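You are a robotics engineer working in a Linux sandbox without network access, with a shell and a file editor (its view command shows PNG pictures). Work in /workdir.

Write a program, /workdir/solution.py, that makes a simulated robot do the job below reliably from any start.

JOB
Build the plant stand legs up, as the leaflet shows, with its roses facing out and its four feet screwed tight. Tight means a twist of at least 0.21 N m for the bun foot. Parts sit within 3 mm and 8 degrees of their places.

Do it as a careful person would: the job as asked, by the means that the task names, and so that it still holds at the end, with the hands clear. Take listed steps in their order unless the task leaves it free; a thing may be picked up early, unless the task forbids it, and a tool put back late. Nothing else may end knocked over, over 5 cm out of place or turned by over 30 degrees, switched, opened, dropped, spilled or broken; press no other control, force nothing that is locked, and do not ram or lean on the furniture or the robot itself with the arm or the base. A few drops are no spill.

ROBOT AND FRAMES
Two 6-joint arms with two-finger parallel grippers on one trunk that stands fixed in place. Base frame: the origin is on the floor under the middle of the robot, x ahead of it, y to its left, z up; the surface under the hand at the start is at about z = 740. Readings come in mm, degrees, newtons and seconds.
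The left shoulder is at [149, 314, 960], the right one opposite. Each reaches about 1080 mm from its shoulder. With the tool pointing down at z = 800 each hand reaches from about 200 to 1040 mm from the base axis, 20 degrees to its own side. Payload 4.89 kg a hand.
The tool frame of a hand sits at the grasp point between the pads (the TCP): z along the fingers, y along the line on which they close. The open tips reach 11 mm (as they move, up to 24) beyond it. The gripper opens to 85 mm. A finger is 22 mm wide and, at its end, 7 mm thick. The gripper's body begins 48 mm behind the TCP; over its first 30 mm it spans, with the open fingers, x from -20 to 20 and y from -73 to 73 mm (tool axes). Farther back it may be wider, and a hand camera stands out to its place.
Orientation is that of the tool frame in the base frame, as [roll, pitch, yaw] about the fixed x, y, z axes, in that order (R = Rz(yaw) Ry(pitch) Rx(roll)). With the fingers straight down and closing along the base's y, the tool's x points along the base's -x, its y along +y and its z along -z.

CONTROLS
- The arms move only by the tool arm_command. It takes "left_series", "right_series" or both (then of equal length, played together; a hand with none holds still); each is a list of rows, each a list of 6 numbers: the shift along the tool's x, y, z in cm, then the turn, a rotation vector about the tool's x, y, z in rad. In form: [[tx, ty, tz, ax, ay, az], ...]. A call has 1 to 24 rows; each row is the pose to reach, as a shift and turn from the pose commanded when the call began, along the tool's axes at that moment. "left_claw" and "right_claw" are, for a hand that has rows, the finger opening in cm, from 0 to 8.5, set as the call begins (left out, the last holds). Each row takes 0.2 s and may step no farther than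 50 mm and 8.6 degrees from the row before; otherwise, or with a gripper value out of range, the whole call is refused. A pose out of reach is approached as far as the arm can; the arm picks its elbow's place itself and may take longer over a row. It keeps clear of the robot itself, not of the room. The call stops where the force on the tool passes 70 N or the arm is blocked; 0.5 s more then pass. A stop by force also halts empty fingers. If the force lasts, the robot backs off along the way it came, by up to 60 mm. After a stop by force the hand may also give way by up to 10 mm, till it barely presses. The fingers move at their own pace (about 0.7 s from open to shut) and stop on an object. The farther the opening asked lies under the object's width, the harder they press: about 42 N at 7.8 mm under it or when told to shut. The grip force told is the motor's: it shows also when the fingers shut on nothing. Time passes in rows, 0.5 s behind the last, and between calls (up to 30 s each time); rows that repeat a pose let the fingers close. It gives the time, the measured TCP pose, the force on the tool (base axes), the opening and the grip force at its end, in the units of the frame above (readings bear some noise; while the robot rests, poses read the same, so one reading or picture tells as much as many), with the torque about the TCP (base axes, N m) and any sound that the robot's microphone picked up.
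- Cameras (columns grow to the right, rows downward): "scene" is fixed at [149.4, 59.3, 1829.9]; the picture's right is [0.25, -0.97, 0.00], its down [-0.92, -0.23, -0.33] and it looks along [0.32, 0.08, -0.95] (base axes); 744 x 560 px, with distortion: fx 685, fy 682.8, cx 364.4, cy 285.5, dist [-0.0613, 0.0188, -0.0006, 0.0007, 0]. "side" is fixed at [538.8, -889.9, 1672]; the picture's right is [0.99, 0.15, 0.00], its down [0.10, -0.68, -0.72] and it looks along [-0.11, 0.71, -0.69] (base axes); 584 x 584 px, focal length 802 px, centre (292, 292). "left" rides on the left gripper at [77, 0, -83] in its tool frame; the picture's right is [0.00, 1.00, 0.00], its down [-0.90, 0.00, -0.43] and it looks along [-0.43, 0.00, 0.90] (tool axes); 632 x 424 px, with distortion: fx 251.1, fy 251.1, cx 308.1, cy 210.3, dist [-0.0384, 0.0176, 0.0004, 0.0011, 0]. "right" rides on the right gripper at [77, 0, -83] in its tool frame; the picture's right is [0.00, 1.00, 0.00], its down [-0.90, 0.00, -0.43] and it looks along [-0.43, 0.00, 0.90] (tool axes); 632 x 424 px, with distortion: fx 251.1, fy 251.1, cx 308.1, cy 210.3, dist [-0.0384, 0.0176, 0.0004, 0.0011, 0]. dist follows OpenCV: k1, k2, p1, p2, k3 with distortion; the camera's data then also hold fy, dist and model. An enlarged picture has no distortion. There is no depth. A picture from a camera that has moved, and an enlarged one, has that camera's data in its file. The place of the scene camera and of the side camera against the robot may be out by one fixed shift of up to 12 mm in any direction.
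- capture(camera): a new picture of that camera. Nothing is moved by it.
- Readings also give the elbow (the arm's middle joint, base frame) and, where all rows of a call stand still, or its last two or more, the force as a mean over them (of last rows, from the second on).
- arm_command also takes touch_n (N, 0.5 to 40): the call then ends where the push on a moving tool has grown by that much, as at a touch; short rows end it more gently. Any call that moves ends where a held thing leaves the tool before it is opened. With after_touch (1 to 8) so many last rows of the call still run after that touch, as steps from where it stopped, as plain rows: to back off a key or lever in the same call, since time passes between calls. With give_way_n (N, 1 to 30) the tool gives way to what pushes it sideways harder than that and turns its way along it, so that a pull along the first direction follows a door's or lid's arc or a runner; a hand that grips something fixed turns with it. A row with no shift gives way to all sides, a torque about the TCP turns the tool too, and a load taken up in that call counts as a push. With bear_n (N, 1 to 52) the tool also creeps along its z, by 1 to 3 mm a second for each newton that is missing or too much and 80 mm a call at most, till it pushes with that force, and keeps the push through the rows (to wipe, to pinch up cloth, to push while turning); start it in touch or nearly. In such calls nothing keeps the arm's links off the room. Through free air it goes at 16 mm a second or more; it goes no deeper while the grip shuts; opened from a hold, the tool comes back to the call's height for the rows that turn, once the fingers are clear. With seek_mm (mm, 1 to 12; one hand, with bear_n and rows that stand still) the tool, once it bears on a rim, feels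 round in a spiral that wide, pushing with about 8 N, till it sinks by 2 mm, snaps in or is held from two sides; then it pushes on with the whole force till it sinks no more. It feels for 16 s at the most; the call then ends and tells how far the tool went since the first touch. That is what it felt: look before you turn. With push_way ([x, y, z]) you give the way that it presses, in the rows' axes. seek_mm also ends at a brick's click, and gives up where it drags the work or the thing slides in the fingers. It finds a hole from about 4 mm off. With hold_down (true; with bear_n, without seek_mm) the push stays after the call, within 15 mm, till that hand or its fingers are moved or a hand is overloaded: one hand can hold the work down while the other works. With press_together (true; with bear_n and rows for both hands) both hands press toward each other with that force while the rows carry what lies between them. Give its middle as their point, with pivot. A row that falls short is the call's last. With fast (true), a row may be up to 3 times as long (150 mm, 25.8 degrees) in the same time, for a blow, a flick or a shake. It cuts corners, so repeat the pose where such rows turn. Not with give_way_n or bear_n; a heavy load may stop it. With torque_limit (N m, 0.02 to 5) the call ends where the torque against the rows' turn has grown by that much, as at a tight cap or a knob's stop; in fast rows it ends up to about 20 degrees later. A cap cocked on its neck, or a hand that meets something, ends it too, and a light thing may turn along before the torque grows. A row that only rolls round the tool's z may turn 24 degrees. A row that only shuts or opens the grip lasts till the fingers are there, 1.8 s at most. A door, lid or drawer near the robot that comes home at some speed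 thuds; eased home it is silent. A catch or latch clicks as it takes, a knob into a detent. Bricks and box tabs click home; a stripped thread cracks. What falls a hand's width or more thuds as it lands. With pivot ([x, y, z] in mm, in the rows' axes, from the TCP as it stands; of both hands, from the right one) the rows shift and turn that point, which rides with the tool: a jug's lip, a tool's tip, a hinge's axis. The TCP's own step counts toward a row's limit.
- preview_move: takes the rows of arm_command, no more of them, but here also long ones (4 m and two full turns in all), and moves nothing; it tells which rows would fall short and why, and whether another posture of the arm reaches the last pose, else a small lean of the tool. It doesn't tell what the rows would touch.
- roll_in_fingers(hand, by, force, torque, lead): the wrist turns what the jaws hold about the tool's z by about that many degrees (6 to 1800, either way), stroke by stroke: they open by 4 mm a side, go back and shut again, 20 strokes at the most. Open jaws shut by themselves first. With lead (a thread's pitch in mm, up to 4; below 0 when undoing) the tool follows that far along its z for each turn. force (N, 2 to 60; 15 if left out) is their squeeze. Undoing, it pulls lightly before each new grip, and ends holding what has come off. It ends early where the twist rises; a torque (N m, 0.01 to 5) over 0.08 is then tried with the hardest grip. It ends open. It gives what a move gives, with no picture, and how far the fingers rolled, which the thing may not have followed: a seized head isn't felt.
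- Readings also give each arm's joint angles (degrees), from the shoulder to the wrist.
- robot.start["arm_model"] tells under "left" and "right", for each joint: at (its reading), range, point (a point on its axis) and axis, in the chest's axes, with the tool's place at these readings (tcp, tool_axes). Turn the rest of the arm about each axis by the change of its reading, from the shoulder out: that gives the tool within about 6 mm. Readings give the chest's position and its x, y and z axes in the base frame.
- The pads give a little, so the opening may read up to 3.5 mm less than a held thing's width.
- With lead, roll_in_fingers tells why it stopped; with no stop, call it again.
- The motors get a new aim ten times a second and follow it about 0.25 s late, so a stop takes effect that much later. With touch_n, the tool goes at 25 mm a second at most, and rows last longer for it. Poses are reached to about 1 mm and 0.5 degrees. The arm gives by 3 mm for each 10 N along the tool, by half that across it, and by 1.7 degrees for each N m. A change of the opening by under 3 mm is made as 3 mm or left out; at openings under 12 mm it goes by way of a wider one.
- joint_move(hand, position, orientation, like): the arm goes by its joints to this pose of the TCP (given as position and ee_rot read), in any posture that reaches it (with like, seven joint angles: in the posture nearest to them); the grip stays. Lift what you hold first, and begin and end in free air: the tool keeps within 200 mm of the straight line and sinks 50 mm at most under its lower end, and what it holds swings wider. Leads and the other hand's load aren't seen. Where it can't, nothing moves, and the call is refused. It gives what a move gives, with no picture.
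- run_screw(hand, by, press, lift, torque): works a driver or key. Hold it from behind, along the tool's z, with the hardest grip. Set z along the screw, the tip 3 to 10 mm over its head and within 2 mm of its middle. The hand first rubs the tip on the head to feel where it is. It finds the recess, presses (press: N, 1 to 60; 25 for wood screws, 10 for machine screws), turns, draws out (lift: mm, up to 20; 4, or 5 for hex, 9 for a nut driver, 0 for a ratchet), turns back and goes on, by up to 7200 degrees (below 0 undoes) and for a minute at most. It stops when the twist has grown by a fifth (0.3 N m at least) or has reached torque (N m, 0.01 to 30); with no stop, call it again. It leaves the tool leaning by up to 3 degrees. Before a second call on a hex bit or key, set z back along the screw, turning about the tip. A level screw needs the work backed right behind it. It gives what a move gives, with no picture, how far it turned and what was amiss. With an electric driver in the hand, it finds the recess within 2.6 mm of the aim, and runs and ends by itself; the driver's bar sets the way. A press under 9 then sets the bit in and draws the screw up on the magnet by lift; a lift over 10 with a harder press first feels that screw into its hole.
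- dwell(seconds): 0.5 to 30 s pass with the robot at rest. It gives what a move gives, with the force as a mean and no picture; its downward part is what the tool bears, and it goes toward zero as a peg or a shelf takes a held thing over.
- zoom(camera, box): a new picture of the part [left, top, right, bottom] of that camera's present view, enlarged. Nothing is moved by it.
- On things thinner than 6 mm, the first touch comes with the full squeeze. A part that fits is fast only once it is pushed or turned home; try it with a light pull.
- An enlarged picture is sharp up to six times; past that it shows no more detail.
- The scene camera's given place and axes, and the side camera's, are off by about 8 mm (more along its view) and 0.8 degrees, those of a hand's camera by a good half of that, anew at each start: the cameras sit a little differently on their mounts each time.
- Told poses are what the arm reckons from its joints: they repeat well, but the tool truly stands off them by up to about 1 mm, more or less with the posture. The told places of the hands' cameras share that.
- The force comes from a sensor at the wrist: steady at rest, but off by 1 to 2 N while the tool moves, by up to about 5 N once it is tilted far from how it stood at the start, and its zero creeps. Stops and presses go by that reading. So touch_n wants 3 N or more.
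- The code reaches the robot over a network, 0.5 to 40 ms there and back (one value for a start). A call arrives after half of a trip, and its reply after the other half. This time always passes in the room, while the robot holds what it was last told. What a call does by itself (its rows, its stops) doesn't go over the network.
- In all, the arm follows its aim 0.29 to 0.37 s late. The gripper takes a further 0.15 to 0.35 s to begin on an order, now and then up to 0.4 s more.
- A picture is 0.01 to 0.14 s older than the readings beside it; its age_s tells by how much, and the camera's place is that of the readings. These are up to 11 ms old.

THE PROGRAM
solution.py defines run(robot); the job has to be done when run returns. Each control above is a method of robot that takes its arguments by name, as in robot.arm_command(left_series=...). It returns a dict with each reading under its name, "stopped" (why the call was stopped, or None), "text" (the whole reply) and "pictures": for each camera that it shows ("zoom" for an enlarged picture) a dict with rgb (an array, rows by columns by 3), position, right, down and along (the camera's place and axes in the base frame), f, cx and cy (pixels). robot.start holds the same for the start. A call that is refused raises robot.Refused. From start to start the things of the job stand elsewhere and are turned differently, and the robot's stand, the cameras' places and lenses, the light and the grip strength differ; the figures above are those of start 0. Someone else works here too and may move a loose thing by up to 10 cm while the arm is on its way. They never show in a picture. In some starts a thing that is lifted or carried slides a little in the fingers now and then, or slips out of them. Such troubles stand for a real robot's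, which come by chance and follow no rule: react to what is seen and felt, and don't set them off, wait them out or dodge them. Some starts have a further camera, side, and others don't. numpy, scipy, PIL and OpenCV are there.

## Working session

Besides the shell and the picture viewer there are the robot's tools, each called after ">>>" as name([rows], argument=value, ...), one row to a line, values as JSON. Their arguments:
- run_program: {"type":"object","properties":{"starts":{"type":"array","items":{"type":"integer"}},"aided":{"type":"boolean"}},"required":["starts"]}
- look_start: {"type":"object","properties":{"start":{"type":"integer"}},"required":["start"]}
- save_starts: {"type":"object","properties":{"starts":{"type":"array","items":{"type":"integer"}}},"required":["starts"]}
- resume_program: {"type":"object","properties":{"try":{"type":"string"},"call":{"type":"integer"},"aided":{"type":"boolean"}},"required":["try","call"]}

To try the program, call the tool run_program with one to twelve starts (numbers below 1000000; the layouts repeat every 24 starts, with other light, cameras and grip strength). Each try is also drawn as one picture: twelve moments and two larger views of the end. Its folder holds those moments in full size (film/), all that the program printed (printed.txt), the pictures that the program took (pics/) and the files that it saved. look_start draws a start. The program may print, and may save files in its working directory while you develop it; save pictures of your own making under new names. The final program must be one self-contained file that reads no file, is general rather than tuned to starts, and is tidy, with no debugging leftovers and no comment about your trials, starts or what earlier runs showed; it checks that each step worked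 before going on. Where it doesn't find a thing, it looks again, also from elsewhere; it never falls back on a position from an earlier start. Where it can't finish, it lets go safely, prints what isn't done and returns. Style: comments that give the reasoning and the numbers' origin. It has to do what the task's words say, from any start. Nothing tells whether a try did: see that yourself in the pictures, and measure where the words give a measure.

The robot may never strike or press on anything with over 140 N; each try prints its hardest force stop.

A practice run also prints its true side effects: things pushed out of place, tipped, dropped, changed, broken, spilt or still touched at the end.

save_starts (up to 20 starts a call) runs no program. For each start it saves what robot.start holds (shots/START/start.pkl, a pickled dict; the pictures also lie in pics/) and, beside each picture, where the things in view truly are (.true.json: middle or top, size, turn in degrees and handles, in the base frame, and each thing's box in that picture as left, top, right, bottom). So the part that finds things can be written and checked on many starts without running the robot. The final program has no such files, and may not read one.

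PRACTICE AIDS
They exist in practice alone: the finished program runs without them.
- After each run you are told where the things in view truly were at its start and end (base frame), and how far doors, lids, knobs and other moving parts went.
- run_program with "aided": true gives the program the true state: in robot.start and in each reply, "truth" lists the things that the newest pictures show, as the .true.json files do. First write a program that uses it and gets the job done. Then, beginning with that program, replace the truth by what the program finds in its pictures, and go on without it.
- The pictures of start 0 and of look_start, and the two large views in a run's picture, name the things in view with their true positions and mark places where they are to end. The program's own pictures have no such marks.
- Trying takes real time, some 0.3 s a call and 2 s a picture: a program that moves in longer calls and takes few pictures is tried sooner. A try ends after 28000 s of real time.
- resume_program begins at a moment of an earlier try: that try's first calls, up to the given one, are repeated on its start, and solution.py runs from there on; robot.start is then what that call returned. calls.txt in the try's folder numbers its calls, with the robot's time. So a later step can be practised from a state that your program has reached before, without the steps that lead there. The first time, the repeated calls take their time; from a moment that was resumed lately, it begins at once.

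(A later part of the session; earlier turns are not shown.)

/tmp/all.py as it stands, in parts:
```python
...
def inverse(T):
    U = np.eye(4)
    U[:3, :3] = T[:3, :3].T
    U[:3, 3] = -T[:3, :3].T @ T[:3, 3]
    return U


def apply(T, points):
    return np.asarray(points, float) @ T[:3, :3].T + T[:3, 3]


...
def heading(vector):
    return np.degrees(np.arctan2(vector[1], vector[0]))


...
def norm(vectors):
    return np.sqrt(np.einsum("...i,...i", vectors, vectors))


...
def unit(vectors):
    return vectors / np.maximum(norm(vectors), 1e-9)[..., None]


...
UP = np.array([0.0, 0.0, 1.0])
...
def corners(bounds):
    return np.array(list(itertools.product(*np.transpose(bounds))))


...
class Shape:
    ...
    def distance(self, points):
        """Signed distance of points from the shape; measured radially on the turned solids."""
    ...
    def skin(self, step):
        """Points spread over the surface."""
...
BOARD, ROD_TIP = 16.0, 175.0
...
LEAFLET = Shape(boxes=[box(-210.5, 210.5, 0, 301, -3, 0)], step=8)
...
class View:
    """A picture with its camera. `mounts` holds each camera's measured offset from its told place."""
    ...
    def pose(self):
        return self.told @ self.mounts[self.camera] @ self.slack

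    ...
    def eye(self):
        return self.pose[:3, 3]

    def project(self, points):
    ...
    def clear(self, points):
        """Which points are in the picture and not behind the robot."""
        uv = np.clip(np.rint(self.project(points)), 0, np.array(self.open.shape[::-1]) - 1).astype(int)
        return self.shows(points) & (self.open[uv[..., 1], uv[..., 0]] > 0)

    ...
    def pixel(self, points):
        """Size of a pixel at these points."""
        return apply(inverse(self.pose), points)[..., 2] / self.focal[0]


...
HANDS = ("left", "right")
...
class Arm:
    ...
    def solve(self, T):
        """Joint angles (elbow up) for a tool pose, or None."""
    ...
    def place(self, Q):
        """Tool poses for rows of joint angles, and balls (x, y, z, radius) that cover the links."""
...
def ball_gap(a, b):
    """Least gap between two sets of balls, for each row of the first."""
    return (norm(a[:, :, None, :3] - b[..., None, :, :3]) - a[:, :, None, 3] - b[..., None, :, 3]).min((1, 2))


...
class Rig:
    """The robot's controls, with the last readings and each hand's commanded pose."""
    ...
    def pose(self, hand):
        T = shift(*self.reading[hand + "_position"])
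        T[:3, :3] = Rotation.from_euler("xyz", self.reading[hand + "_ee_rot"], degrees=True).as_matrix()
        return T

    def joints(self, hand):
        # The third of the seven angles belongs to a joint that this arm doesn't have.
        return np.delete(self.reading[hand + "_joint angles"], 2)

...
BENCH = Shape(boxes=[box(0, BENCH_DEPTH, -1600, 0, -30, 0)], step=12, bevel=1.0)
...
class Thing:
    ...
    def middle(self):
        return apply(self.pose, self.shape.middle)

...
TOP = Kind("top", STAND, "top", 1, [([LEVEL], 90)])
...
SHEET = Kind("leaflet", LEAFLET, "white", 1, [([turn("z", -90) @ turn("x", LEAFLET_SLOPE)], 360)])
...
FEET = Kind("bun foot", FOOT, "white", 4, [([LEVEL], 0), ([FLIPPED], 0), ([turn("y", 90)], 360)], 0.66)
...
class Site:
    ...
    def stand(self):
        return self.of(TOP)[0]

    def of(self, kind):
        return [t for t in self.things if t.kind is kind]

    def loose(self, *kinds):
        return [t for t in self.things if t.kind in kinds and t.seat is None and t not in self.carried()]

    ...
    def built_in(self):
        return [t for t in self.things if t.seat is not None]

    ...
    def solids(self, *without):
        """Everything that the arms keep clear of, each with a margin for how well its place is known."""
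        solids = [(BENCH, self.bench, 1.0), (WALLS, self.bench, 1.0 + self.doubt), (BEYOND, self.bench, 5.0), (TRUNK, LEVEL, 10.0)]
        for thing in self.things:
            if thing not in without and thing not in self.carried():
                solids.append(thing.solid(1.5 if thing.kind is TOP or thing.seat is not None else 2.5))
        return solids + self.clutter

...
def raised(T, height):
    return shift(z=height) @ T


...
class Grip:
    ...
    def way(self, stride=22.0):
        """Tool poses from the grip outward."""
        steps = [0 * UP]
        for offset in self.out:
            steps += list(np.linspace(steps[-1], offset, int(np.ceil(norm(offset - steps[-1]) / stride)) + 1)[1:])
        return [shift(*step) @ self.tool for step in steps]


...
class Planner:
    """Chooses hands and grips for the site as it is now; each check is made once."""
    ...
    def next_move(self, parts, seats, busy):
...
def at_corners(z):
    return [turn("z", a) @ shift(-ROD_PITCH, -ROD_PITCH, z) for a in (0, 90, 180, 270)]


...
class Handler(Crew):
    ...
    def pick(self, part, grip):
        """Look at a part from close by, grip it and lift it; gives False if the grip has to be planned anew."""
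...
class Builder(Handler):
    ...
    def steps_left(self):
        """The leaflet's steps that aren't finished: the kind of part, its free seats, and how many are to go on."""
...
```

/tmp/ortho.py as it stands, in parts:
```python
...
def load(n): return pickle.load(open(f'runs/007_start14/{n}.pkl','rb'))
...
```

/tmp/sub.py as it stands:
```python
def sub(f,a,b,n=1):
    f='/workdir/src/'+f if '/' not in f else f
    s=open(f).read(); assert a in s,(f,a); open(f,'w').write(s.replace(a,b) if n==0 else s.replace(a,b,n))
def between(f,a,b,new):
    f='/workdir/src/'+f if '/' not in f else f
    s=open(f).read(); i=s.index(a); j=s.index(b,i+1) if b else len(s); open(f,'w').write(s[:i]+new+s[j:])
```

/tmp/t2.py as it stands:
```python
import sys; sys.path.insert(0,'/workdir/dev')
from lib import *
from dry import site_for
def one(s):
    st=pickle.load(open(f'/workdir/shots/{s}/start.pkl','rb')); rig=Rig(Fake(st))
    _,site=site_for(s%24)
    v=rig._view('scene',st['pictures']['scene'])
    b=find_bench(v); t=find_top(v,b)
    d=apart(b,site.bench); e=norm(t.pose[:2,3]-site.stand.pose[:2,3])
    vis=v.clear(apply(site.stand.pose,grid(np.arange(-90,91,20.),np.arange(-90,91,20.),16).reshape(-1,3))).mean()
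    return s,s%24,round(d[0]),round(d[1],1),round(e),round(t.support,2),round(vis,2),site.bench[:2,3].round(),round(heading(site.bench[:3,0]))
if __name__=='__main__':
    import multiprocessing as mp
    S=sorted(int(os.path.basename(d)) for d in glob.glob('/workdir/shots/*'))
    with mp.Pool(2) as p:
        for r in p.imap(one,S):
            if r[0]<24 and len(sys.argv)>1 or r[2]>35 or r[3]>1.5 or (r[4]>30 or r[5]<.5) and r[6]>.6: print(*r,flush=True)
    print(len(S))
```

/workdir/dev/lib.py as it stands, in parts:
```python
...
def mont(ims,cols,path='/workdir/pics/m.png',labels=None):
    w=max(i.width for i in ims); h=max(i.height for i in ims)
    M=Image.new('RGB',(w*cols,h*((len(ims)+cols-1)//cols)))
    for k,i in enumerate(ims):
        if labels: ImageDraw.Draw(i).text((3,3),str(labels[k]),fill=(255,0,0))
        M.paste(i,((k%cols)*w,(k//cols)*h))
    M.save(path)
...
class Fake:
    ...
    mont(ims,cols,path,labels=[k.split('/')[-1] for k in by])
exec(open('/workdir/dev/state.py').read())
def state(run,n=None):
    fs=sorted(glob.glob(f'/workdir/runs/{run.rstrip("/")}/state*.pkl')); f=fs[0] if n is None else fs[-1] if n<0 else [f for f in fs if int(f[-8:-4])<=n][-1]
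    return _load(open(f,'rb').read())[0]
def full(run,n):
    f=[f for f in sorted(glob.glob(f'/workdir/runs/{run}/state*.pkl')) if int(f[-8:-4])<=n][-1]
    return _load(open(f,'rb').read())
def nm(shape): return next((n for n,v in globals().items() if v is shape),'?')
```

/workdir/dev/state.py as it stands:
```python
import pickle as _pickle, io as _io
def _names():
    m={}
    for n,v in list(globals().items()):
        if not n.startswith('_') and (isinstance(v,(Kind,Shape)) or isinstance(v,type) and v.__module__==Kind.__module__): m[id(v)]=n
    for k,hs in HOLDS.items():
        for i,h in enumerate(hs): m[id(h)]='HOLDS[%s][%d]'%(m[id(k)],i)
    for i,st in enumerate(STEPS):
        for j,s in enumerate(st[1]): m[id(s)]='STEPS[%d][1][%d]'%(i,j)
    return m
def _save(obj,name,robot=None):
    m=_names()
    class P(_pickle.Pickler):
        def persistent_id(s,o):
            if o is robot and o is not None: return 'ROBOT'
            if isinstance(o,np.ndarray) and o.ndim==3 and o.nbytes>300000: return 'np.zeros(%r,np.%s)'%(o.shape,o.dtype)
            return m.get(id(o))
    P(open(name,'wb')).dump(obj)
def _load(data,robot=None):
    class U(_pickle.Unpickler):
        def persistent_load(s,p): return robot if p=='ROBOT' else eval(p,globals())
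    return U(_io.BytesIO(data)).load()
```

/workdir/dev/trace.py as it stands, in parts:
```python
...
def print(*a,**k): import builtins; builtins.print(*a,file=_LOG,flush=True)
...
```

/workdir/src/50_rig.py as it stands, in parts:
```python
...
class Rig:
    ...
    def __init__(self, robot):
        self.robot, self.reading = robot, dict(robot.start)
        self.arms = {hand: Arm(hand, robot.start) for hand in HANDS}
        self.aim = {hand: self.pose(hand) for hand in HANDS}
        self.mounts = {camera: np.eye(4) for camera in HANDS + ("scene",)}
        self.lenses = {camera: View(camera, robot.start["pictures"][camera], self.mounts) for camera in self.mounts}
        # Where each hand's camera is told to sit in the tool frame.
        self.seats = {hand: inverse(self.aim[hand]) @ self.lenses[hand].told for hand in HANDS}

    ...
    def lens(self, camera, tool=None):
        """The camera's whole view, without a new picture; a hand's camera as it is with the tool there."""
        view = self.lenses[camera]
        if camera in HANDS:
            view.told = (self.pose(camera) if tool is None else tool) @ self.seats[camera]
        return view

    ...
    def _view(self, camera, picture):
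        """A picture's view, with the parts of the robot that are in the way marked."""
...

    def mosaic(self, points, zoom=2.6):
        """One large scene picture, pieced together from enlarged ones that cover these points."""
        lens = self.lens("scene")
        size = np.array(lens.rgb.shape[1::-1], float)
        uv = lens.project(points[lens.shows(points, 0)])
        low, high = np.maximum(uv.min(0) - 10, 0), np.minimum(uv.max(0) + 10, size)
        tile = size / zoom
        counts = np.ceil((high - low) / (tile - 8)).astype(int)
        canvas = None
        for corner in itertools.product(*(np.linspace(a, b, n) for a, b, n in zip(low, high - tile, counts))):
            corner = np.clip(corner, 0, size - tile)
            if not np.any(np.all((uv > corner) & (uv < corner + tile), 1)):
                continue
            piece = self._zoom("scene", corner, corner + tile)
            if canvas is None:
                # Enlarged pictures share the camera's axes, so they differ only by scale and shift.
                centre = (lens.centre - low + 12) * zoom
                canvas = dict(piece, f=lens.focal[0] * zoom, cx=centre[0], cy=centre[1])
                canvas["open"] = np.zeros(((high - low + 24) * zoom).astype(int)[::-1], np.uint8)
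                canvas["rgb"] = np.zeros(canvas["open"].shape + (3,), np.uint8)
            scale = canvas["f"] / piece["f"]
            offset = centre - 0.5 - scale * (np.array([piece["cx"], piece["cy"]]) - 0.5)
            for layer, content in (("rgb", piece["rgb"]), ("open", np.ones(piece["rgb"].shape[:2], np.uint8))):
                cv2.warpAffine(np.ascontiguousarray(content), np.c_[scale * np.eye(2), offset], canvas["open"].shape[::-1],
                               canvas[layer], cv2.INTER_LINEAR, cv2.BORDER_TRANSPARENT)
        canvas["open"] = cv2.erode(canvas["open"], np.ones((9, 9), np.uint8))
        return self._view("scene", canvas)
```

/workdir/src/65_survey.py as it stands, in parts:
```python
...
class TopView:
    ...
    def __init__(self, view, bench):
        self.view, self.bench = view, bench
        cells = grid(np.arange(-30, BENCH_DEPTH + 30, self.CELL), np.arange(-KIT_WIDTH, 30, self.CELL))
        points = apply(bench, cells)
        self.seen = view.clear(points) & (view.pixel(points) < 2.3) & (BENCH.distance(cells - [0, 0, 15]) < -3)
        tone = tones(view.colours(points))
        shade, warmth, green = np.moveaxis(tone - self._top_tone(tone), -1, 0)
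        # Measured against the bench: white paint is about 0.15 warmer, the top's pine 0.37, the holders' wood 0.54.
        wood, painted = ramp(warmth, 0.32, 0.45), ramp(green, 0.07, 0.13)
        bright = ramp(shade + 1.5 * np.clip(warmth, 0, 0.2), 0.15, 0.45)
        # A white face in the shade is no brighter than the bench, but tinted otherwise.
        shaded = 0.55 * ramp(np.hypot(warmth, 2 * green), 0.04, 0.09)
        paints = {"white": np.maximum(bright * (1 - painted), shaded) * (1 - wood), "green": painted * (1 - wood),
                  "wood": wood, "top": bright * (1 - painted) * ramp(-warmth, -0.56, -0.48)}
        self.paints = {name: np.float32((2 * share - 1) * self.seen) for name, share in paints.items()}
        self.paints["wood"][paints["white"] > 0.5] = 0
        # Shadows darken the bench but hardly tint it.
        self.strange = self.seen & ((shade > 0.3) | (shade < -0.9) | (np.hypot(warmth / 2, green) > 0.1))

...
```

```bash
cd /workdir; python3 - <<'E'
import sys; sys.path.insert(0,'/tmp')
from sub import *
sub('65_survey.py',"self.seen = view.clear(points) & (view.pixel(points) < 2.3) & (BENCH.distance(cells - [0, 0, 15]) < -3)",
"""self.seen = view.clear(points) & (BENCH.distance(cells - [0, 0, 15]) < -3)
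        if view.camera in HANDS:
            # Far off, a hand's camera sees the bench too coarsely and too flat.
            self.seen &= view.pixel(points) < 2.3""")
sub('65_survey.py','''# Measured against the bench: white paint is about 0.15 warmer, the top's pine 0.37, the holders' wood 0.54.''','''# Measured against the bench: white paint is 0.1 to 0.2 warmer, the top's pine 0.40, the holders' wood 0.54.''')
sub('50_rig.py','def mosaic(self, points, zoom=2.6):\n        """One large scene picture, pieced together from enlarged ones that cover these points."""\n        lens = self.lens("scene")\n',
 'def mosaic(self, points):\n        """One large scene picture with pixels of 0.7 mm, pieced together from enlarged ones that cover these points."""\n        lens = self.lens("scene")\n        zoom = np.median(lens.pixel(points)) / 0.7\n')
sub('50_rig.py','''        self.lenses = {camera: View(camera, robot.start["pictures"][camera], self.mounts) for camera in self.mounts}
''','''        self.lenses = {hand: View(hand, robot.start["pictures"][hand], self.mounts) for hand in HANDS}
        self.lenses["scene"] = self._view("scene", robot.start["pictures"]["scene"])
''')
E
OMP_NUM_THREADS=1 timeout 500 python3 /tmp/t2.py; grep -n -B6 -A3 "fell short" runs/023_start26/log.txt | head -24 | cut -c1-170;  grep -B5 "TROUBLE.*fell short" runs/023_start{37,31,24}/log.txt | cut -c1-190 | cut -d/ -f2-
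```

```text
4 4 28 0.2 32 0.78 1.0 [494. 652.] 0
35 11 34 1.2 38 0.87 1.0 [496. 644.] 0
1050 18 32 1.0 33 0.81 1.0 [445. 595.] 0
1103 23 36 0.3 15 0.89 1.0 [397. 790.] 0
122
271-1180 c644 STOP the twist at the wrist rose to the torque asked for
272-1190 c650    proud -0.8
273-1191 c652    fit STAND 0.21 [-3.1  1.7 -0.   0.   0.  -0.5]
274-1192 c652    fit STAND 0.51 [-1.   8.1 -0.   0.   0.  -4.3]
275-1192 c652 PICK bun foot [1012. -415.  753.] right lean 20 cost 4.4
276-1195 c654    fit FOOT 0.99 [ 0.   0.1  0.  -0.  -0.  -0. ]
277:1199 c656 TROUBLE the right hand stopped: fell short
278:the right hand stopped: fell short
279-1213 c668 survey missing {} clutter 5 top[81] lea[55] boa[77] rac[46] blo[] apr[] leg[] rai[] foo[100, 98]
280-1214 c668 PICK bun foot [1012. -415.  753.] right lean 20 cost 4.1
281-1219 c671    fit FOOT 0.99 [-0.   0.1  0.1 -0.  -0.  -0. ]
282:1222 c673 TROUBLE the right hand stopped: fell short
283:the right hand stopped: fell short
284-1235 c685 survey missing {} clutter 5 top[81] lea[55] boa[77] rac[46] blo[] apr[] leg[] rai[] foo[100, 98]
285-1236 c685 PICK bun foot [1012. -415.  753.] right lean 20 cost 4.1
286-1241 c688    fit FOOT 0.99 [-0.  0. -0. -0. -0. -0.]
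287:1244 c690 TROUBLE the right hand stopped: fell short
288:the right hand stopped: fell short
289-1256 c702 survey missing {} clutter 5 top[81] lea[55] boa[77] rac[46] blo[] apr[] leg[] rai[] foo[100, 98]
290-1257 c702 PICK bun foot [1012. -415.  753.] right lean 20 cost 4.1
291-1262 c705    fit FOOT 0.99 [ 0.  -0.1  0.1 -0.  -0.  -0. ]
292:1265 c707 TROUBLE the right hand stopped: fell short
293:the right hand stopped: fell short
294-1278 c719 survey missing {} clutter 5 top[81] lea[55] boa[77] rac[46] blo[] apr[] leg[] rai[] foo[100, 98]
023_start37/log.txt- 118 c44    held 0.83 [-0.  0. -0. -0.]
023_start37/log.txt- 118 c44    sight True  slip 3.3 0.2 | true-taken [-0.8  0.4  3.5] true-est [-1.   1.1  0.3] tilt true 0 est 0.3 taken 0.2
023_start37/log.txt- 125 c51    fit LEG 0.81 [ 0.6 -0.3  0.6 -0.1 -0.1 -0. ]
023_start37/log.txt- 130 c51 PICK bun foot [1069. -393.  753.] right lean -36 cost 0.0
023_start37/log.txt- 136 c54    fit FOOT 1.00 [ 0.1 -0.6  0.2  0.   0.   0. ]
023_start37/log.txt: 138 c56 TROUBLE the right hand stopped: fell short
023_start37/log.txt-the right hand stopped: fell short
023_start37/log.txt: 141 c58 TROUBLE the right arm stopped on its way: fell short
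--
023_start31/log.txt-1589 c692    held 0.79 [-1.   1.2  0.4 -1.2]
023_start31/log.txt-1589 c692    sight True  slip 1.6 1.3 | true-taken [ 222.4  -45.7 -191.4] true-est [ 223.4  -46.9 -191.7] tilt true 0 est 1.4 taken 0.1
023_start31/log.txt-1589 c692 set down at [ 849. -127.  740.]
023_start31/log.txt-1592 c694    held 0.93 [-0.2 -0.5 -0.1  0.2]
023_start31/log.txt-1592 c694    sight True  slip 1.4 1.1 | true-taken [  86.5 -119.4 -139.2] true-est [  87.7 -120.1 -139.6] tilt true 0 est 0.2 taken 1.1
023_start31/log.txt:1610 c700 TROUBLE the right hand stopped: fell short
--
023_start24/log.txt- 913 c709    sight True  slip 0.0 0.0 | true-taken [ 0.1 -0.4 -0.7] true-est [ 0.1 -0.4 -0.7] tilt true 1 est 0.2 taken 0.2
023_start24/log.txt- 914 c709 TROUBLE the left arm finds no way to a resting pose
023_start24/log.txt-the left arm finds no way to a resting pose
023_start24/log.txt- 935 c722 survey missing {} clutter 4 top[79] lea[66] boa[65] rac[47] blo[] apr[] leg[77] rai[75, 82] foo[83, 91, 89, 86]
023_start24/log.txt- 935 c722 set down at [284. 516. 739.]
023_start24/log.txt: 940 c723 TROUBLE the right arm stopped on its way: fell short
--
023_start24/log.txt-1186 c888    fit LEG 0.95 [-1.8 -0.2  0.1  0.   0.   0. ]
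023_start24/log.txt-1193 c894    held 0.73 [ 0.  0.  0. -0.]
023_start24/log.txt-1193 c894    sight True  slip 0.0 0.0 | true-taken [ 0.8 -0.6 -1.2] true-est [ 0.8 -0.6 -1.2] tilt true 1 est 0.3 taken 0.3
023_start24/log.txt-1193 c894 TROUBLE the left arm finds no way to a resting pose
023_start24/log.txt-the left arm finds no way to a resting pose
023_start24/log.txt:1202 c898 TROUBLE the right arm stopped on its way: fell short
023_start24/log.txt-the right arm stopped on its way: fell short
023_start24/log.txt:1205 c901 TROUBLE the right arm stopped on its way: fell short
```

```bash
cd /workdir; cat > /tmp/t5.py <<'E'
import sys; sys.path.insert(0,'/workdir/dev')
from lib import *
for run,n in (('023_start26',656),('023_start37',56),('023_start37',58),('023_start31',700),('023_start24',723),('023_start24',898)):
    b,k,then=full(run,n); r=b.rig
    print(run,k,then[:1]); print(r.reading['text'][:260].replace('\n',' | ') if 0 else '', 'joints',r.joints('right'),'pos',r.pose('right')[:3,3],'left',r.joints('left'))
    print('   solve',r.arms['right'].solve(r.pose('right')))
b,k,then=full('023_start26',652); 
kind,seats,_=next(b.steps_left()); part,pick,put,seat=Planner(b.rig,b.site).next_move(b.site.loose(kind),seats,'right')
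for T in pick.way(): print(T[:3,3],b.rig.arms['right'].solve(T))
print(b.rig.arms['right'].limits)
b,k,then=full('023_start26',656); print(b.rig.reading['text'])
E
python3 /tmp/t5.py
```

```text
023_start26 656 ('recover',)
 joints [ -4.3  73.7  31.6 121.2 102.9  38.8] pos [1009.7 -411.4  777.2] left [ 30.    1.3  87.8  89.3  90.  -15.1]
   solve [ -4.32  73.48  31.93 121.35 102.9   38.81]
023_start37 56 ('recover',)
 joints [  -0.2   86.7   10.9  127.   113.5 -143.2] pos [1067.6 -384.3  789.3] left [ 30.1   1.4  87.6  89.1  90.  -14.9]
   solve [  -0.07   85.75   12.73  127.83  113.64 -143.18]
023_start37 58 ('recover',)
 joints [ -20.    23.6   66.3  109.2  106.2 -106. ] pos [ 771.6 -609.1 1165. ] left [ 30.1   1.4  87.5  89.   90.  -14.9]
   solve [ -20.06   23.5    66.34  109.3   106.24 -106.  ]
023_start31 700 ('recover',)
 joints [ 10.6  49.9  73.8 142.3  87.9  -3.7] pos [ 842.7 -128.9  818.6] left [ 29.9   5.  106.2 111.1  89.8 -14.9]
   solve [ 10.57  49.94  73.75 142.2   87.95  -3.73]
023_start24 723 ('recover',)
 joints [ 67.2 -23.8  90.8  74.3 102.  -48.2] pos [ 106.5  -94.  1279.4] left [  0.    1.6  87.5  89.1  89.9 -14.8]
   solve [ 67.17 -23.81  90.9   74.33 101.98 -48.26]
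023_start24 898 ('recover',)
 joints [ 70.4 -18.6  95.5  76.6  90.1 -29. ] pos [  49.9  -49.8 1209.4] left [-18.7 -12.6 100.3  87.4  89.7 -18.7]
   solve [ 70.38 -18.6   95.51  76.68  90.01 -29.02]
[1008.3  -411.38  768.08] [ -4.34  74.11  31.75 121.26 102.82  38.86]
[1008.3  -411.38  788.08] [ -4.34  72.78  31.5  119.67 102.82  38.86]
[1008.3  -411.38  808.08] [ -4.34  71.57  30.98 117.94 102.82  38.86]
[1008.3  -411.38  828.08] [ -4.34  70.5   30.18 116.07 102.82  38.86]
[[-164.  164.]
 [ -89.  106.]
 [  10.  158.]
 [ -60.  267.]
 [  20.  160.]
 [-169.  169.]]
time: 1107.4
left_position: [427.6, 52.7, 1149.7]
left_ee_rot: [180.0, 0.3, 134.8]
left_ft_force: [0.2, -0.7, -0.1]
left_torque: [0.1, 0.03, 0.01]
left_opening: 85.0
left_finger_force: 0.1
left_joint angles: [30.0, 1.3, 0.0, 87.8, 89.3, 90.0, -15.1]
left_elbow: [65.1, 408.9, 1384.8]
right_position: [1009.7, -411.4, 777.2]
right_ee_rot: [179.7, 20.4, 135.0]
right_ft_force: [1.4, 1.9, 0.4]
right_torque: [-0.28, 0.15, -0.08]
right_opening: 48.3
right_finger_force: 0.0
right_joint angles: [-4.3, 73.7, 0.0, 31.6, 121.2, 102.9, 38.8]
right_elbow: [466.9, -443.9, 1079.9]
right joints allow a turn about the tool's z of: [130.0, -210.0]
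the right forearm leant on something, up to 38 N
chest position: [-0.4, 0.5, 959.9]
chest axes: [[1.0, 0.0, 0.0005], [0.0, 1.0, -0.0004], [-0.0005, 0.0004, 1.0]]
hardest press of base, trunk or arm so far: 38 N
```

```bash
cd /workdir; cat > /tmp/t5.py <<'E'
import sys; sys.path.insert(0,'/workdir/dev')
from lib import *
for run,n in (('023_start37',56),('023_start37',58),('023_start31',700),('023_start24',723),('023_start24',898)):
    b,k,then=full(run,n); r=b.rig
    print(run,k,[l for l in r.reading['text'].split('\n') if not l.startswith(('left_','right_','chest','time','right joints'))], r.aim['right'][:3,3])
for d in sorted(glob.glob('/workdir/runs/023*')):
    b=state(d.split('/')[-1],-1) if glob.glob(d+'/state*') else None
    if b: print(d[-7:],[l for l in b.rig.reading['text'].split('\n') if 'hardest' in l])
b,k,then=full('023_start26',656); site=b.site
balls=b.rig.balls('right')
for s,T,m in site.solids():
    d=s.distance(apply(inverse(T),balls[6:56,:3]))-balls[6:56,3]
    if d.min()<60: print(nm(s),m,d.min().round(1),d.argmin()+6,balls[6+d.argmin()],s.bounds.ravel() if nm(s)=='?' else '')
print(site.bench[:3,3],heading(site.bench[:3,0]))
E
python3 /tmp/t5.py; ls runs/023_start26/film | head -20
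```

```text
023_start37 56 ['the right forearm leant on something, up to 64 N', 'hardest press of base, trunk or arm so far: 63 N'] [1067.6 -384.3  789.3]
023_start37 58 ['the right forearm leant on something, up to 45 N', 'hardest press of base, trunk or arm so far: 63 N'] [ 771.6 -609.1 1165. ]
023_start31 700 ['the right forearm leant on something, up to 77 N', 'hardest press of base, trunk or arm so far: 81 N'] [ 842.7 -128.9  818.6]
023_start24 723 ["right hand out of reach, approached as far as the arm can: row 11 (row 11: the arm would meet the robot's body; short by 35.0 mm and 3.0 degrees)"] [ 106.5  -94.  1279.4]
023_start24 898 ["right hand out of reach, approached as far as the arm can: row 20 (row 20: the arm would meet the robot's body; short by 9.0 mm and 1.0 degrees)"] [  49.9  -49.8 1209.4]
start24 []
start26 ['hardest press of base, trunk or arm so far: 39 N']
start30 []
start31 ['hardest press of base, trunk or arm so far: 81 N']
start37 ['hardest press of base, trunk or arm so far: 63 N']
start39 []
start41 []
start42 []
start43 []
start45 []
STAND 1.5 29.7 35 [ 817.42 -469.77  983.14   42.  ] 
LEG 1.5 45.9 39 [ 846.27 -446.22  975.75   43.  ] 
FOOT 1.5 13.7 35 [ 817.42 -469.77  983.14   42.  ] 
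RAIL 1.5 35.6 39 [ 846.27 -446.22  975.75   43.  ] 
[843.85   0.91 740.38] -44.9440217135507
00_0s.png
01_32s.png
02_91s.png
03_128s.png
04_184s.png
05_289s.png
06_405s.png
07_622s.png
08_728s.png
09_887s.png
10_1156s.png
11_1333s.png
```

View /workdir/runs/023_start26/film.png

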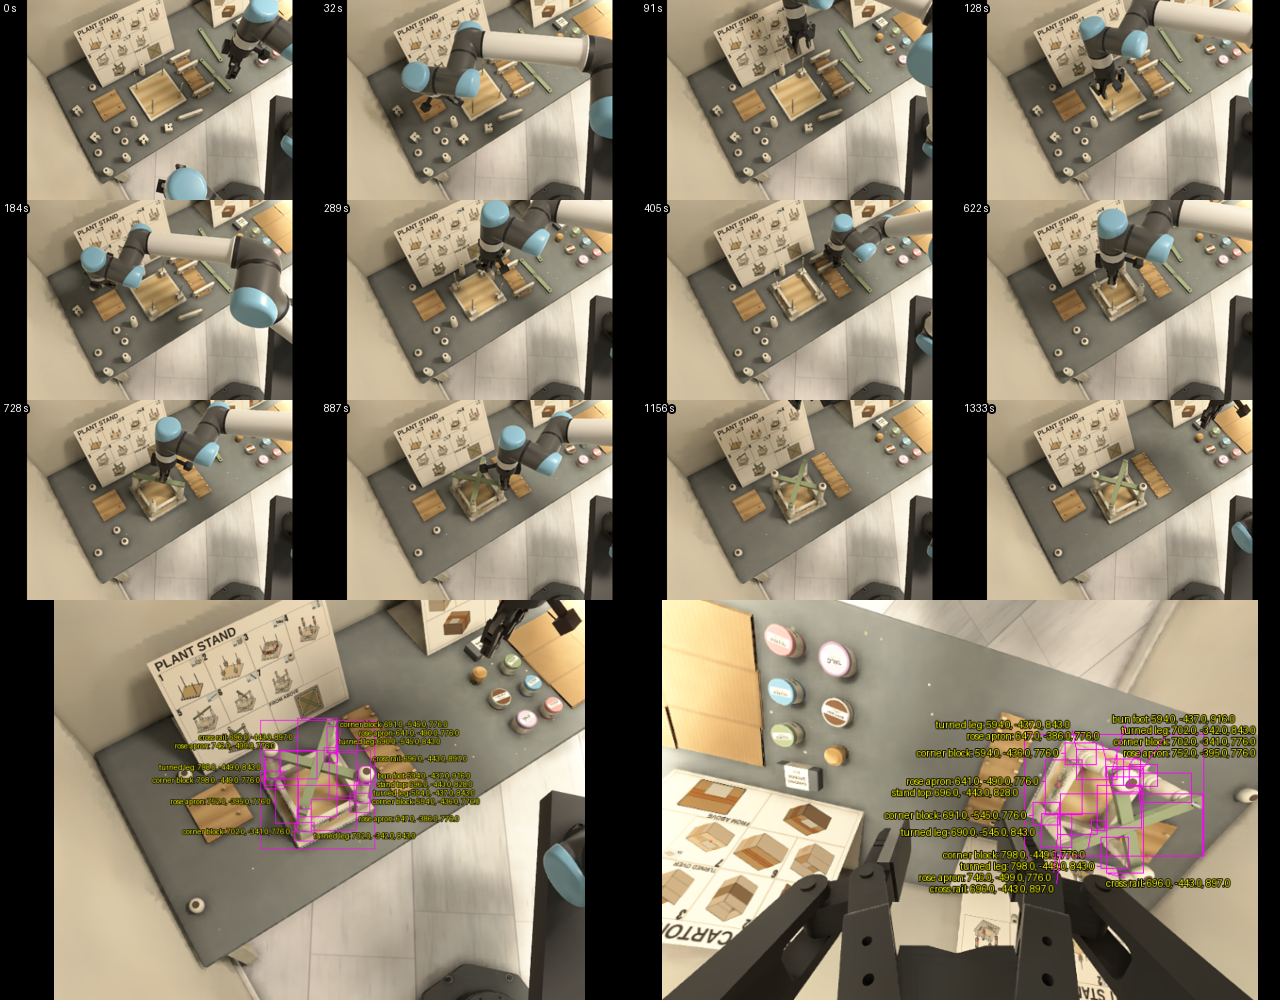

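```bash
cd /workdir; cat > /tmp/t5.py <<'E'
import sys; sys.path.insert(0,'/workdir/dev')
from lib import *
for run,n in (('023_start26',656),('023_start37',56),('023_start31',700)):
    b,k,then=full(run,n); site=b.site
    balls=b.rig.balls('right'); print(run,b.rig.joints('right'),'elbow',b.rig.reading['right_elbow'],balls[18],balls[21])
    for s,T,m in site.solids():
        d=s.distance(apply(inverse(T),balls[6:56,:3]))-balls[6:56,3]
        if d.min()<110: print('  ',nm(s),m,d.min().round(1),d.argmin()+6,balls[6+d.argmin()],s.bounds.ravel() if nm(s)=='?' else '')
    print('  other arm',ball_gap(balls[None,6:],b.rig.balls('left')))
st=pickle.load(open('/workdir/shots/2/start.pkl','rb')); print(st['arm_model']['right'])
a=b.rig.arms['right']; print(a.offsets,a.upper,a.fore,a.wrist,a.tool,a.base)
E
python3 /tmp/t5.py; grep -l "hardest press" runs/*/printed.txt | head; grep -h -i "hardest\|leant" runs/0*/printed.txt | head
```

```text
023_start26 [ -4.3  73.7  31.6 121.2 102.9  38.8] elbow [466.9, -443.9, 1079.9] [ 478.69 -292.19 1079.19   62.  ] [ 467.31 -443.45 1079.19   62.  ]
   TRUNK 10.0 105.9 6 [  70.35 -282.25  959.9    54.  ] 
   STAND 1.5 29.7 35 [ 817.42 -469.77  983.14   42.  ] 
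   EASEL 2.5 96.2 55 [ 969.77 -371.83  928.16   42.  ] 
   LEG 1.5 45.9 39 [ 846.27 -446.22  975.75   43.  ] 
   LEG 1.5 101.3 32 [ 736.63 -463.7  1005.3    42.  ] 
   LEG 1.5 102.8 29 [ 655.83 -457.62 1027.47   42.  ] 
   FOOT 1.5 13.7 35 [ 817.42 -469.77  983.14   42.  ] 
   FOOT 1.5 65.1 28 [ 628.9  -455.6  1034.86   42.  ] 
   RAIL 1.5 35.6 39 [ 846.27 -446.22  975.75   43.  ] 
   RAIL 1.5 63.2 32 [ 736.63 -463.7  1005.3    42.  ] 
   LEG 1.5 100.5 44 [ 829.89 -343.41  968.9    43.  ] 
  other arm [236.23]
023_start37 [  -0.2   86.7   10.9  127.   113.5 -143.2] elbow [484.0, -414.0, 984.1] [ 485.07 -262.79  984.37   62.  ] [ 484.54 -414.53  984.37   62.  ]
   WALLS 1.0 75.2 55 [ 996.51 -321.15  917.69   42.  ] 
   TRUNK 10.0 105.9 6 [  60.68 -282.01  959.9    54.  ] 
   STAND 1.5 15.5 37 [ 872.97 -440.88  932.53   43.  ] 
   EASEL 2.5 105.4 37 [ 872.97 -440.88  932.53   43.  ] 
   LEG 2.5 45.5 39 [ 873.14 -390.19  932.53   43.  ] 
   LEG 2.5 65.6 44 [ 851.72 -288.74  920.25   43.  ] 
  other arm [245.76]
023_start31 [ 10.6  49.9  73.8 142.3  87.9  -3.7] elbow [378.0, -353.9, 1234.1] [ 350.21 -204.24 1233.82   62.  ] [ 378.11 -353.32 1233.82   62.  ]
   TRUNK 10.0 106.1 6 [  34.52 -284.37  960.1    54.  ] 
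   STAND 1.5 73.7 38 [ 698.54 -293.02 1016.36   43.  ] 
   LEG 1.5 99.5 37 [ 703.2  -317.91 1016.36   43.  ] 
   LEG 1.5 91.8 38 [ 698.54 -293.02 1016.36   43.  ] 
   FOOT 1.5 57.5 38 [ 698.54 -293.02 1016.36   43.  ] 
   FOOT 1.5 66.4 37 [ 703.2  -317.91 1016.36   43.  ] 
   RAIL 1.5 78.9 37 [ 703.2  -317.91 1016.36   43.  ] 
   RAIL 1.5 76.0 37 [ 703.2  -317.91 1016.36   43.  ] 
  other arm [164.33]
{'at': [-42.81, -24.03, 0.0, 130.14, 106.12, 90.03, -42.82], 'range': [[-170.0, 170.0], [-95.0, 112.0], [0.0, 0.0], [2.0, 164.0], [-66.0, 273.0], [-170.0, 170.0], [-175.0, 175.0]], 'point': [[60.0, -420.0, 0.0], [153.8, -318.8, 0.0], [153.8, -318.8, 0.0], [-62.2, -297.3, 388.2], [214.1, -553.2, 279.4], [300.4, -460.0, 279.4], [373.7, -528.0, 179.4]], 'axis': [[0.0, 0.0, 1.0], [0.6795, 0.7336, 0.0], [0.0, 0.0, 0.0], [0.6795, 0.7336, 0.0], [-0.6795, -0.7336, 0.0], [-0.7336, 0.6795, -0.0002], [-0.0002, -0.0005, -1.0]], 'slides': [False, False, False, False, False, False, False], 'tcp': [373.7, -528.1, 37.4], 'tool_axes': [[-1.0, -0.0002, 0.0002], [-0.0002, 1.0, -0.0005], [-0.0002, -0.0005, -1.0]]}
[   0.   -137.98 -137.98   -7.01   -6.99 -133.96 -133.95] 424.9437092609272 391.91578133945586 99.98290000000001 241.99598 [ 59.9 420.  960.1]
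```

```bash
cd /workdir; cat > /tmp/t5.py <<'E'
import sys; sys.path.insert(0,'/workdir/dev')
from lib import *
for run,n,dz in (('023_start26',656,0),('023_start37',56,0),('023_start31',700,-60)):
    b,k,then=full(run,n); site=b.site; arm=b.rig.arms['right']
    q=arm.solve(raised(b.rig.pose('right'),dz)) if dz else b.rig.joints('right')
    balls=arm.place(q)[1][0]
    e,w=balls[22,:3],balls[36,:3]; X=unit(w-e); Y=unit(balls[37,:3]-balls[43,:3]); Z=np.cross(X,Y); Z*=-np.sign(Z[2])
    print(run)
    for t in site.things:
        if t.seat is None and t.kind is not TOP: continue
        P=apply(t.pose,t.shape.skin(2)); L=(P-w)@np.c_[X,Y,Z]
        m=(L[:,0]<80)&(abs(L[:,1])<140)&(L[:,2]<85)
        if m.any():
            i=np.argmin(np.where(m,L[:,2],999)); print('  ',t.kind.name,'along,out,down',L[i])
E
python3 /tmp/t5.py; sed -n '/c692/,/c703/p' runs/023_start31/log.txt | cut -c1-150; sed -n 692,701p runs/023_start31/calls.txt
cat > /tmp/t6.py <<'E'
import sys; sys.path.insert(0,'/workdir/dev')
from lib import *
ims=[]
for s,cam,hand in ((1011,'side','left'),(1011,'side','right'),(1013,'side','right'),(1016,'side','left'),(35,'scene','left'),(35,'scene','right')):
    st=pickle.load(open(f'/workdir/shots/{s}/start.pkl','rb')); rig=Rig(Fake(st))
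    if cam not in st['pictures']: continue
    v=View(cam,st['pictures'][cam],{cam:np.eye(4)}); im=Image.fromarray(st['pictures'][cam]['rgb']); d=ImageDraw.Draw(im)
    for h in HANDS:
      for b in rig.balls(h)[18:56]:
        u=v.project(b[:3]); r=b[3]/v.pixel(b[:3]); d.ellipse([*(u-r),*(u+r)],outline=(255,0,0))
    ims.append(im)
mont([ims[0],ims[2],ims[3],ims[4]][:4],2)
E
python3 /tmp/t6.py
```

```text
023_start26
   top along,out,down [-23.62 -19.49  69.17]
   bun foot along,out,down [-20.35 -20.33  53.24]
   cross rail along,out,down [ -9.49 -11.09  77.53]
023_start37
   top along,out,down [-39.29  62.66  22.69]
023_start31
   top along,out,down [73.81 -6.14 -7.56]
   leg along,out,down [79.88 -5.18 18.33]
   bun foot along,out,down [ 73.74  -5.87 -23.8 ]
   bun foot along,out,down [-25.15  60.04  57.11]
   cross rail along,out,down [ 79.78 106.66   3.89]
   cross rail along,out,down [ 80.   -14.95   2.62]
1589 c692    held 0.79 [-1.   1.2  0.4 -1.2]
1589 c692    sight True  slip 1.6 1.3 | true-taken [ 222.4  -45.7 -191.4] true-est [ 223.4  -46.9 -191.7] tilt true 0 est 1.4 taken 0.1
1589 c692 set down at [ 849. -127.  740.]
1592 c694    held 0.93 [-0.2 -0.5 -0.1  0.2]
1592 c694    sight True  slip 1.4 1.1 | true-taken [  86.5 -119.4 -139.2] true-est [  87.7 -120.1 -139.6] tilt true 0 est 0.2 taken 1.1
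1610 c700 TROUBLE the right hand stopped: fell short
the right hand stopped: fell short
1626 c712 survey missing {} clutter 3 top[82] lea[62] boa[78] rac[52] blo[] apr[] leg[] rai[] foo[100]
1626 c712 PICK bun foot [ 849. -127.  753.] right lean 0 cost 0.0
1632 c716    fit FOOT 1.00 [ 1.9  1.9 -0.   0.   0.   0. ]
1639 c722    held 0.92 [ 0.  0.  0. -0.]
1639 c722    sight True  slip 0.0 0.0 | true-taken [ 128.5 -122.9 -103.7] true-est [ 128.5 -122.9 -103.7] tilt true 0 est 0.3 taken 0.3
1645 c724    held 0.84 [-0.  0.  0. -0.]
1645 c724    fit FOOT 0.86 [-0.   0.4  0.6 -0.4 -1.1 -0. ]
1645 c724    fit FOOT 0.86 [ 0.   0.   0.1 -0.1 -0.2 -0. ]
1645 c724    sight True C slip 0.7 1.4 | true-taken [ 51.7 155.8  58.4] true-est [ 51.6 155.4  59. ] tilt true 0 est 1.4 taken 0.3
1647 c725    fit STAND 0.76 [-0.4 -0.1 -0.  -0.  -0.  -0.1]
1648 c726    fit TIPS 0.70 [ 0.5  0.  -0.   0.  -0.   0. ]
1661 c735    mouth True -8.9 [-0.2  0.6 -1.7] 
1833 c739 STOP the twist at the wrist rose to the torque asked for
1839 c745    proud -0.8
1840 c747    fit STAND 0.82 [-0.5  0.2 -0.   0.  -0.   0.2]
The stand is built and its feet are tight.
1846 c750 end cpu 78
692 1354.6 s zoom
693 1357.3 s arm_command
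694 1357.3 s zoom
695 1358.9 s arm_command
696 1361.8 s arm_command
697 1365.7 s arm_command
698 1367.0 s arm_command
699 1367.9 s arm_command
700 1369.4 s arm_command
701 1377.7 s arm_command
```

View /workdir/pics/m.png

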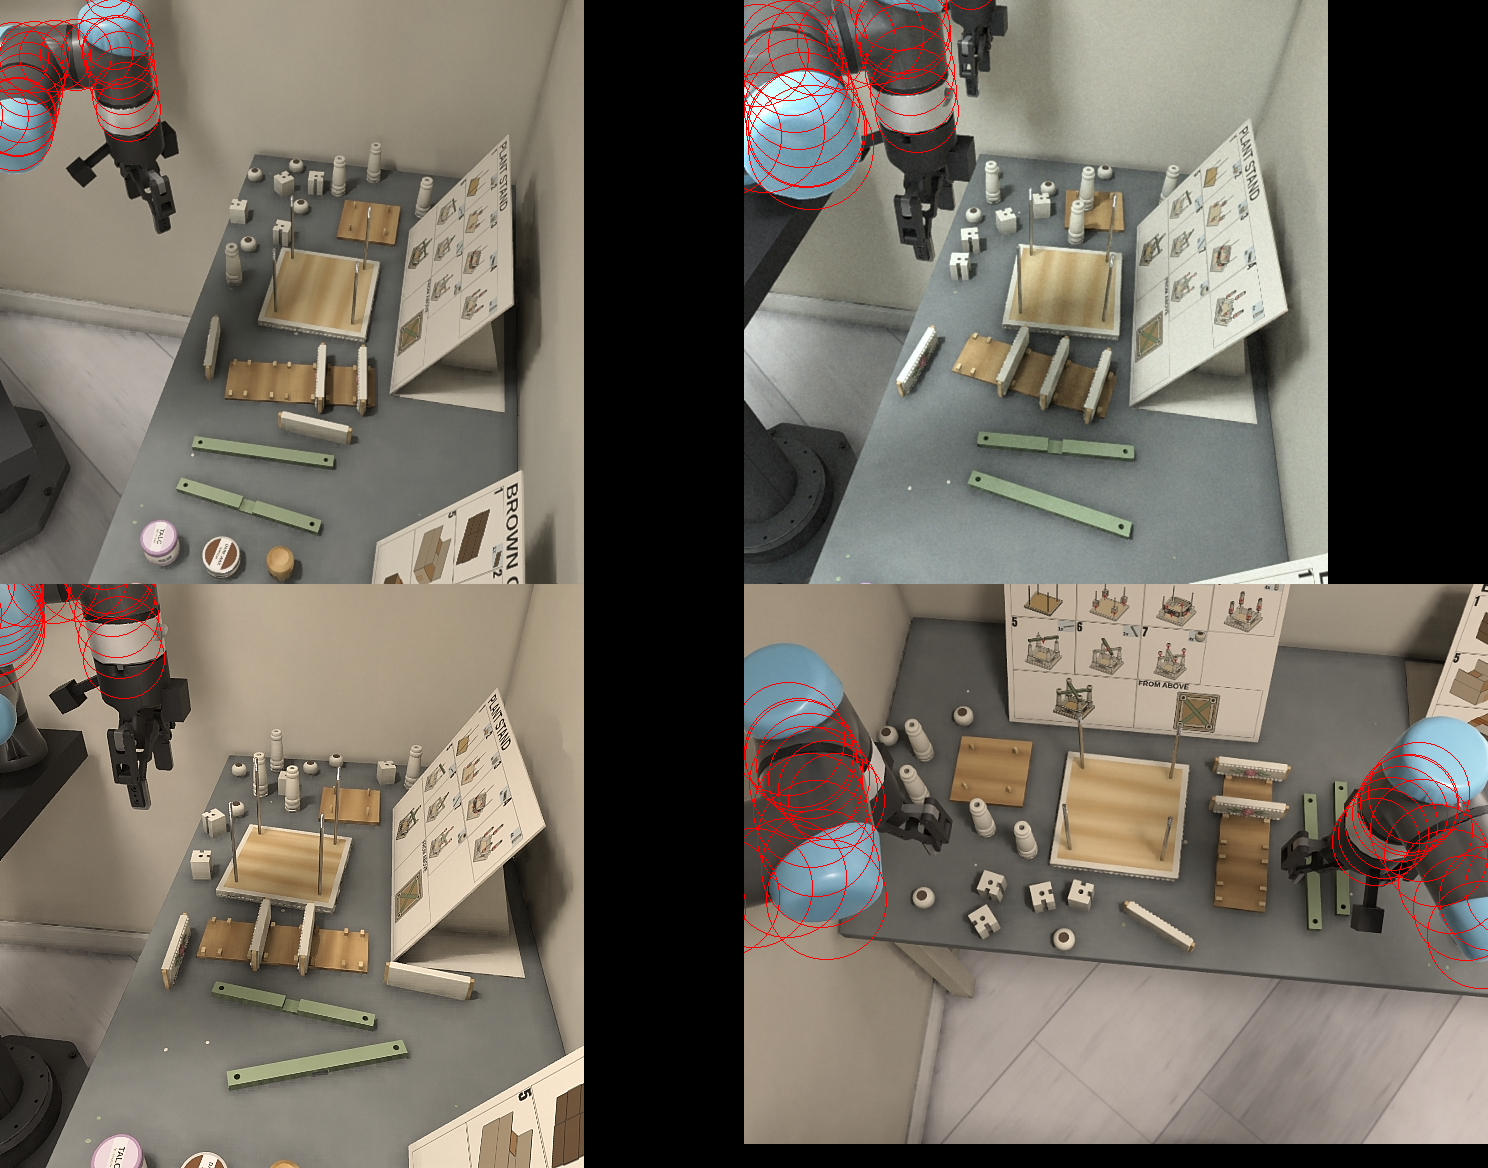

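```bash
cd /workdir; cat > /tmp/t5.py <<'E'
import sys; sys.path.insert(0,'/workdir/dev')
from lib import *
for run,n,dz in (('023_start26',656,0),('023_start26',690,0),('023_start37',56,0),('023_start31',700,-60),('023_start31',700,0)):
    b,k,then=full(run,n); site=b.site; arm=b.rig.arms['right']
    q=arm.solve(raised(b.rig.pose('right'),dz)) if dz else b.rig.joints('right')
    balls=arm.place(q)[1][0]
    e,w=balls[22,:3],balls[36,:3]; X=unit(w-e); Y=unit(balls[37,:3]-balls[43,:3]); Z=np.cross(X,Y); Z*=-np.sign(Z[2])
    print(run,'slope',np.degrees(np.arcsin(X[2])).round(),site.stand.pose[:3,3],heading(site.stand.pose[:3,0]).round(1))
    for c in at_corners(ROD_TIP):
        p=(site.stand.pose@c)[:3,3]; foot=any(norm(t.middle[:2]-p[:2])<5 for t in site.built_in() if t.kind is FEET)
        print('  ',foot,(p+15*foot*UP-w)@np.c_[X,Y,Z])
    P=apply(site.of(SHEET)[0].pose,corners(LEAFLET.bounds))[1::2]; print('  sheet',((P-w)@np.c_[X,Y,Z]).round().tolist())
E
python3 /tmp/t5.py; sed -n '/c51 PICK/,/c72/p' runs/023_start37/log.txt | cut -c1-150 | head -20
```

```text
023_start26 slope -15.0 [ 701.08 -450.75  740.27] -44.1
   True [-225.12   -0.94  108.74]
   False [-114.41   91.19   94.03]
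   True [-29.51 -19.48  55.23]
   False [-132.31 -111.61   98.88]
  sheet [[179.0, -48.0, 195.0], [221.0, 50.0, -86.0], [-85.0, 271.0, 268.0], [-43.0, 370.0, -14.0]]
023_start26 slope -15.0 [ 699.06 -442.02  740.27] -48.3
   True [-228.69  -17.04  109.22]
   False [-124.78   82.97   96.5 ]
   True [-32.2  -20.63  55.82]
   False [-128.24 -120.65   97.49]
  sheet [[178.0, -48.0, 196.0], [221.0, 50.0, -86.0], [-86.0, 271.0, 268.0], [-44.0, 370.0, -14.0]]
023_start37 slope -8.0 [ 727.44 -469.96  740.21] 40.2
   False [-149.93  156.05   37.45]
   False [-41.27  62.67  22.96]
   False [-133.82  -46.95   35.35]
   False [-242.48   46.43   49.84]
  sheet [[132.0, 3.0, 177.0], [203.0, 110.0, -96.0], [-165.0, 299.0, 216.0], [-94.0, 406.0, -56.0]]
023_start31 slope -39.0 [ 744.32 -377.18  740.29] 38.0
   False [ 24.81 187.59  32.62]
   True [114.23 121.21 -59.91]
   True [ 62.8   -6.58 -17.94]
   True [-36.1   59.8   62.98]
  sheet [[333.0, 116.0, 6.0], [234.0, 241.0, -249.0], [64.0, 354.0, 226.0], [-35.0, 478.0, -29.0]]
023_start31 slope -34.0 [ 744.32 -377.18  740.29] 38.0
   False [ 55.02 187.97  84.86]
   True [153.   121.67   1.39]
   True [97.82 -6.16 38.15]
   True [ -8.48  60.14 109.14]
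  sheet [[365.0, 117.0, 89.0], [291.0, 241.0, -175.0], [75.0, 354.0, 282.0], [2.0, 479.0, 18.0]]
 130 c51 PICK bun foot [1069. -393.  753.] right lean -36 cost 0.0
 136 c54    fit FOOT 1.00 [ 0.1 -0.6  0.2  0.   0.   0. ]
 138 c56 TROUBLE the right hand stopped: fell short
the right hand stopped: fell short
 141 c58 TROUBLE the right arm stopped on its way: fell short
the right arm stopped on its way: fell short
 149 c68 survey missing {} clutter 5 top[85] lea[70] boa[74] rac[53] blo[88, 95, 91, 97] apr[87, 87, 87, 84] leg[83, 81, 83, 85] rai[92, 92] foo[98, 9
 155 c68 PICK bun foot [1069. -394.  754.] right lean -34 cost 0.0
 161 c71    fit FOOT 1.00 [ 0.2  0.4 -0.2 -0.  -0.  -0. ]
 167 c76    sight False  slip 0.0 0.0 | true-taken [-225.1   74.4  -76. ] true-est [-225.1   74.4  -76. ] tilt true 0 est 0.2 taken 0.2
 167 c76 set down at [ 562. -806.  740.]
 175 c78    sight False  slip 0.0 0.0 | true-taken [-151.7  568.2  -28.4] true-est [-151.7  568.2  -28.4] tilt true 0 est 0.1 taken 0.1
 182 c85    fit FOOT 1.00 [ 1.  -1.2  0.9  0.  -0.  -0. ]
 184 c85 PICK corner block [ 540. -366.  760.] right lean -20 cost 0.7
 187 c87    fit BLOCK 1.00 [ 0.5 -0.2  0.1 -0.1 -0.1 -0. ]
 191 c93 TROUBLE the fingers shut to 0 mm on the corner block
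the fingers shut to 0 mm on the corner block
 201 c105 survey missing {} clutter 4 top[85] lea[70] boa[74] rac[53] blo[88, 95, 91, 93] apr[87, 87, 87, 84] leg[83, 81, 83, 85] rai[92, 92] foo[98, 
 203 c105 PICK corner block [ 747. -166.  761.] right lean -20 cost 0.8
 209 c108    fit BLOCK 1.00 [-0.3 -0.4 -0.1  0.1 -0.1  0.1]
```

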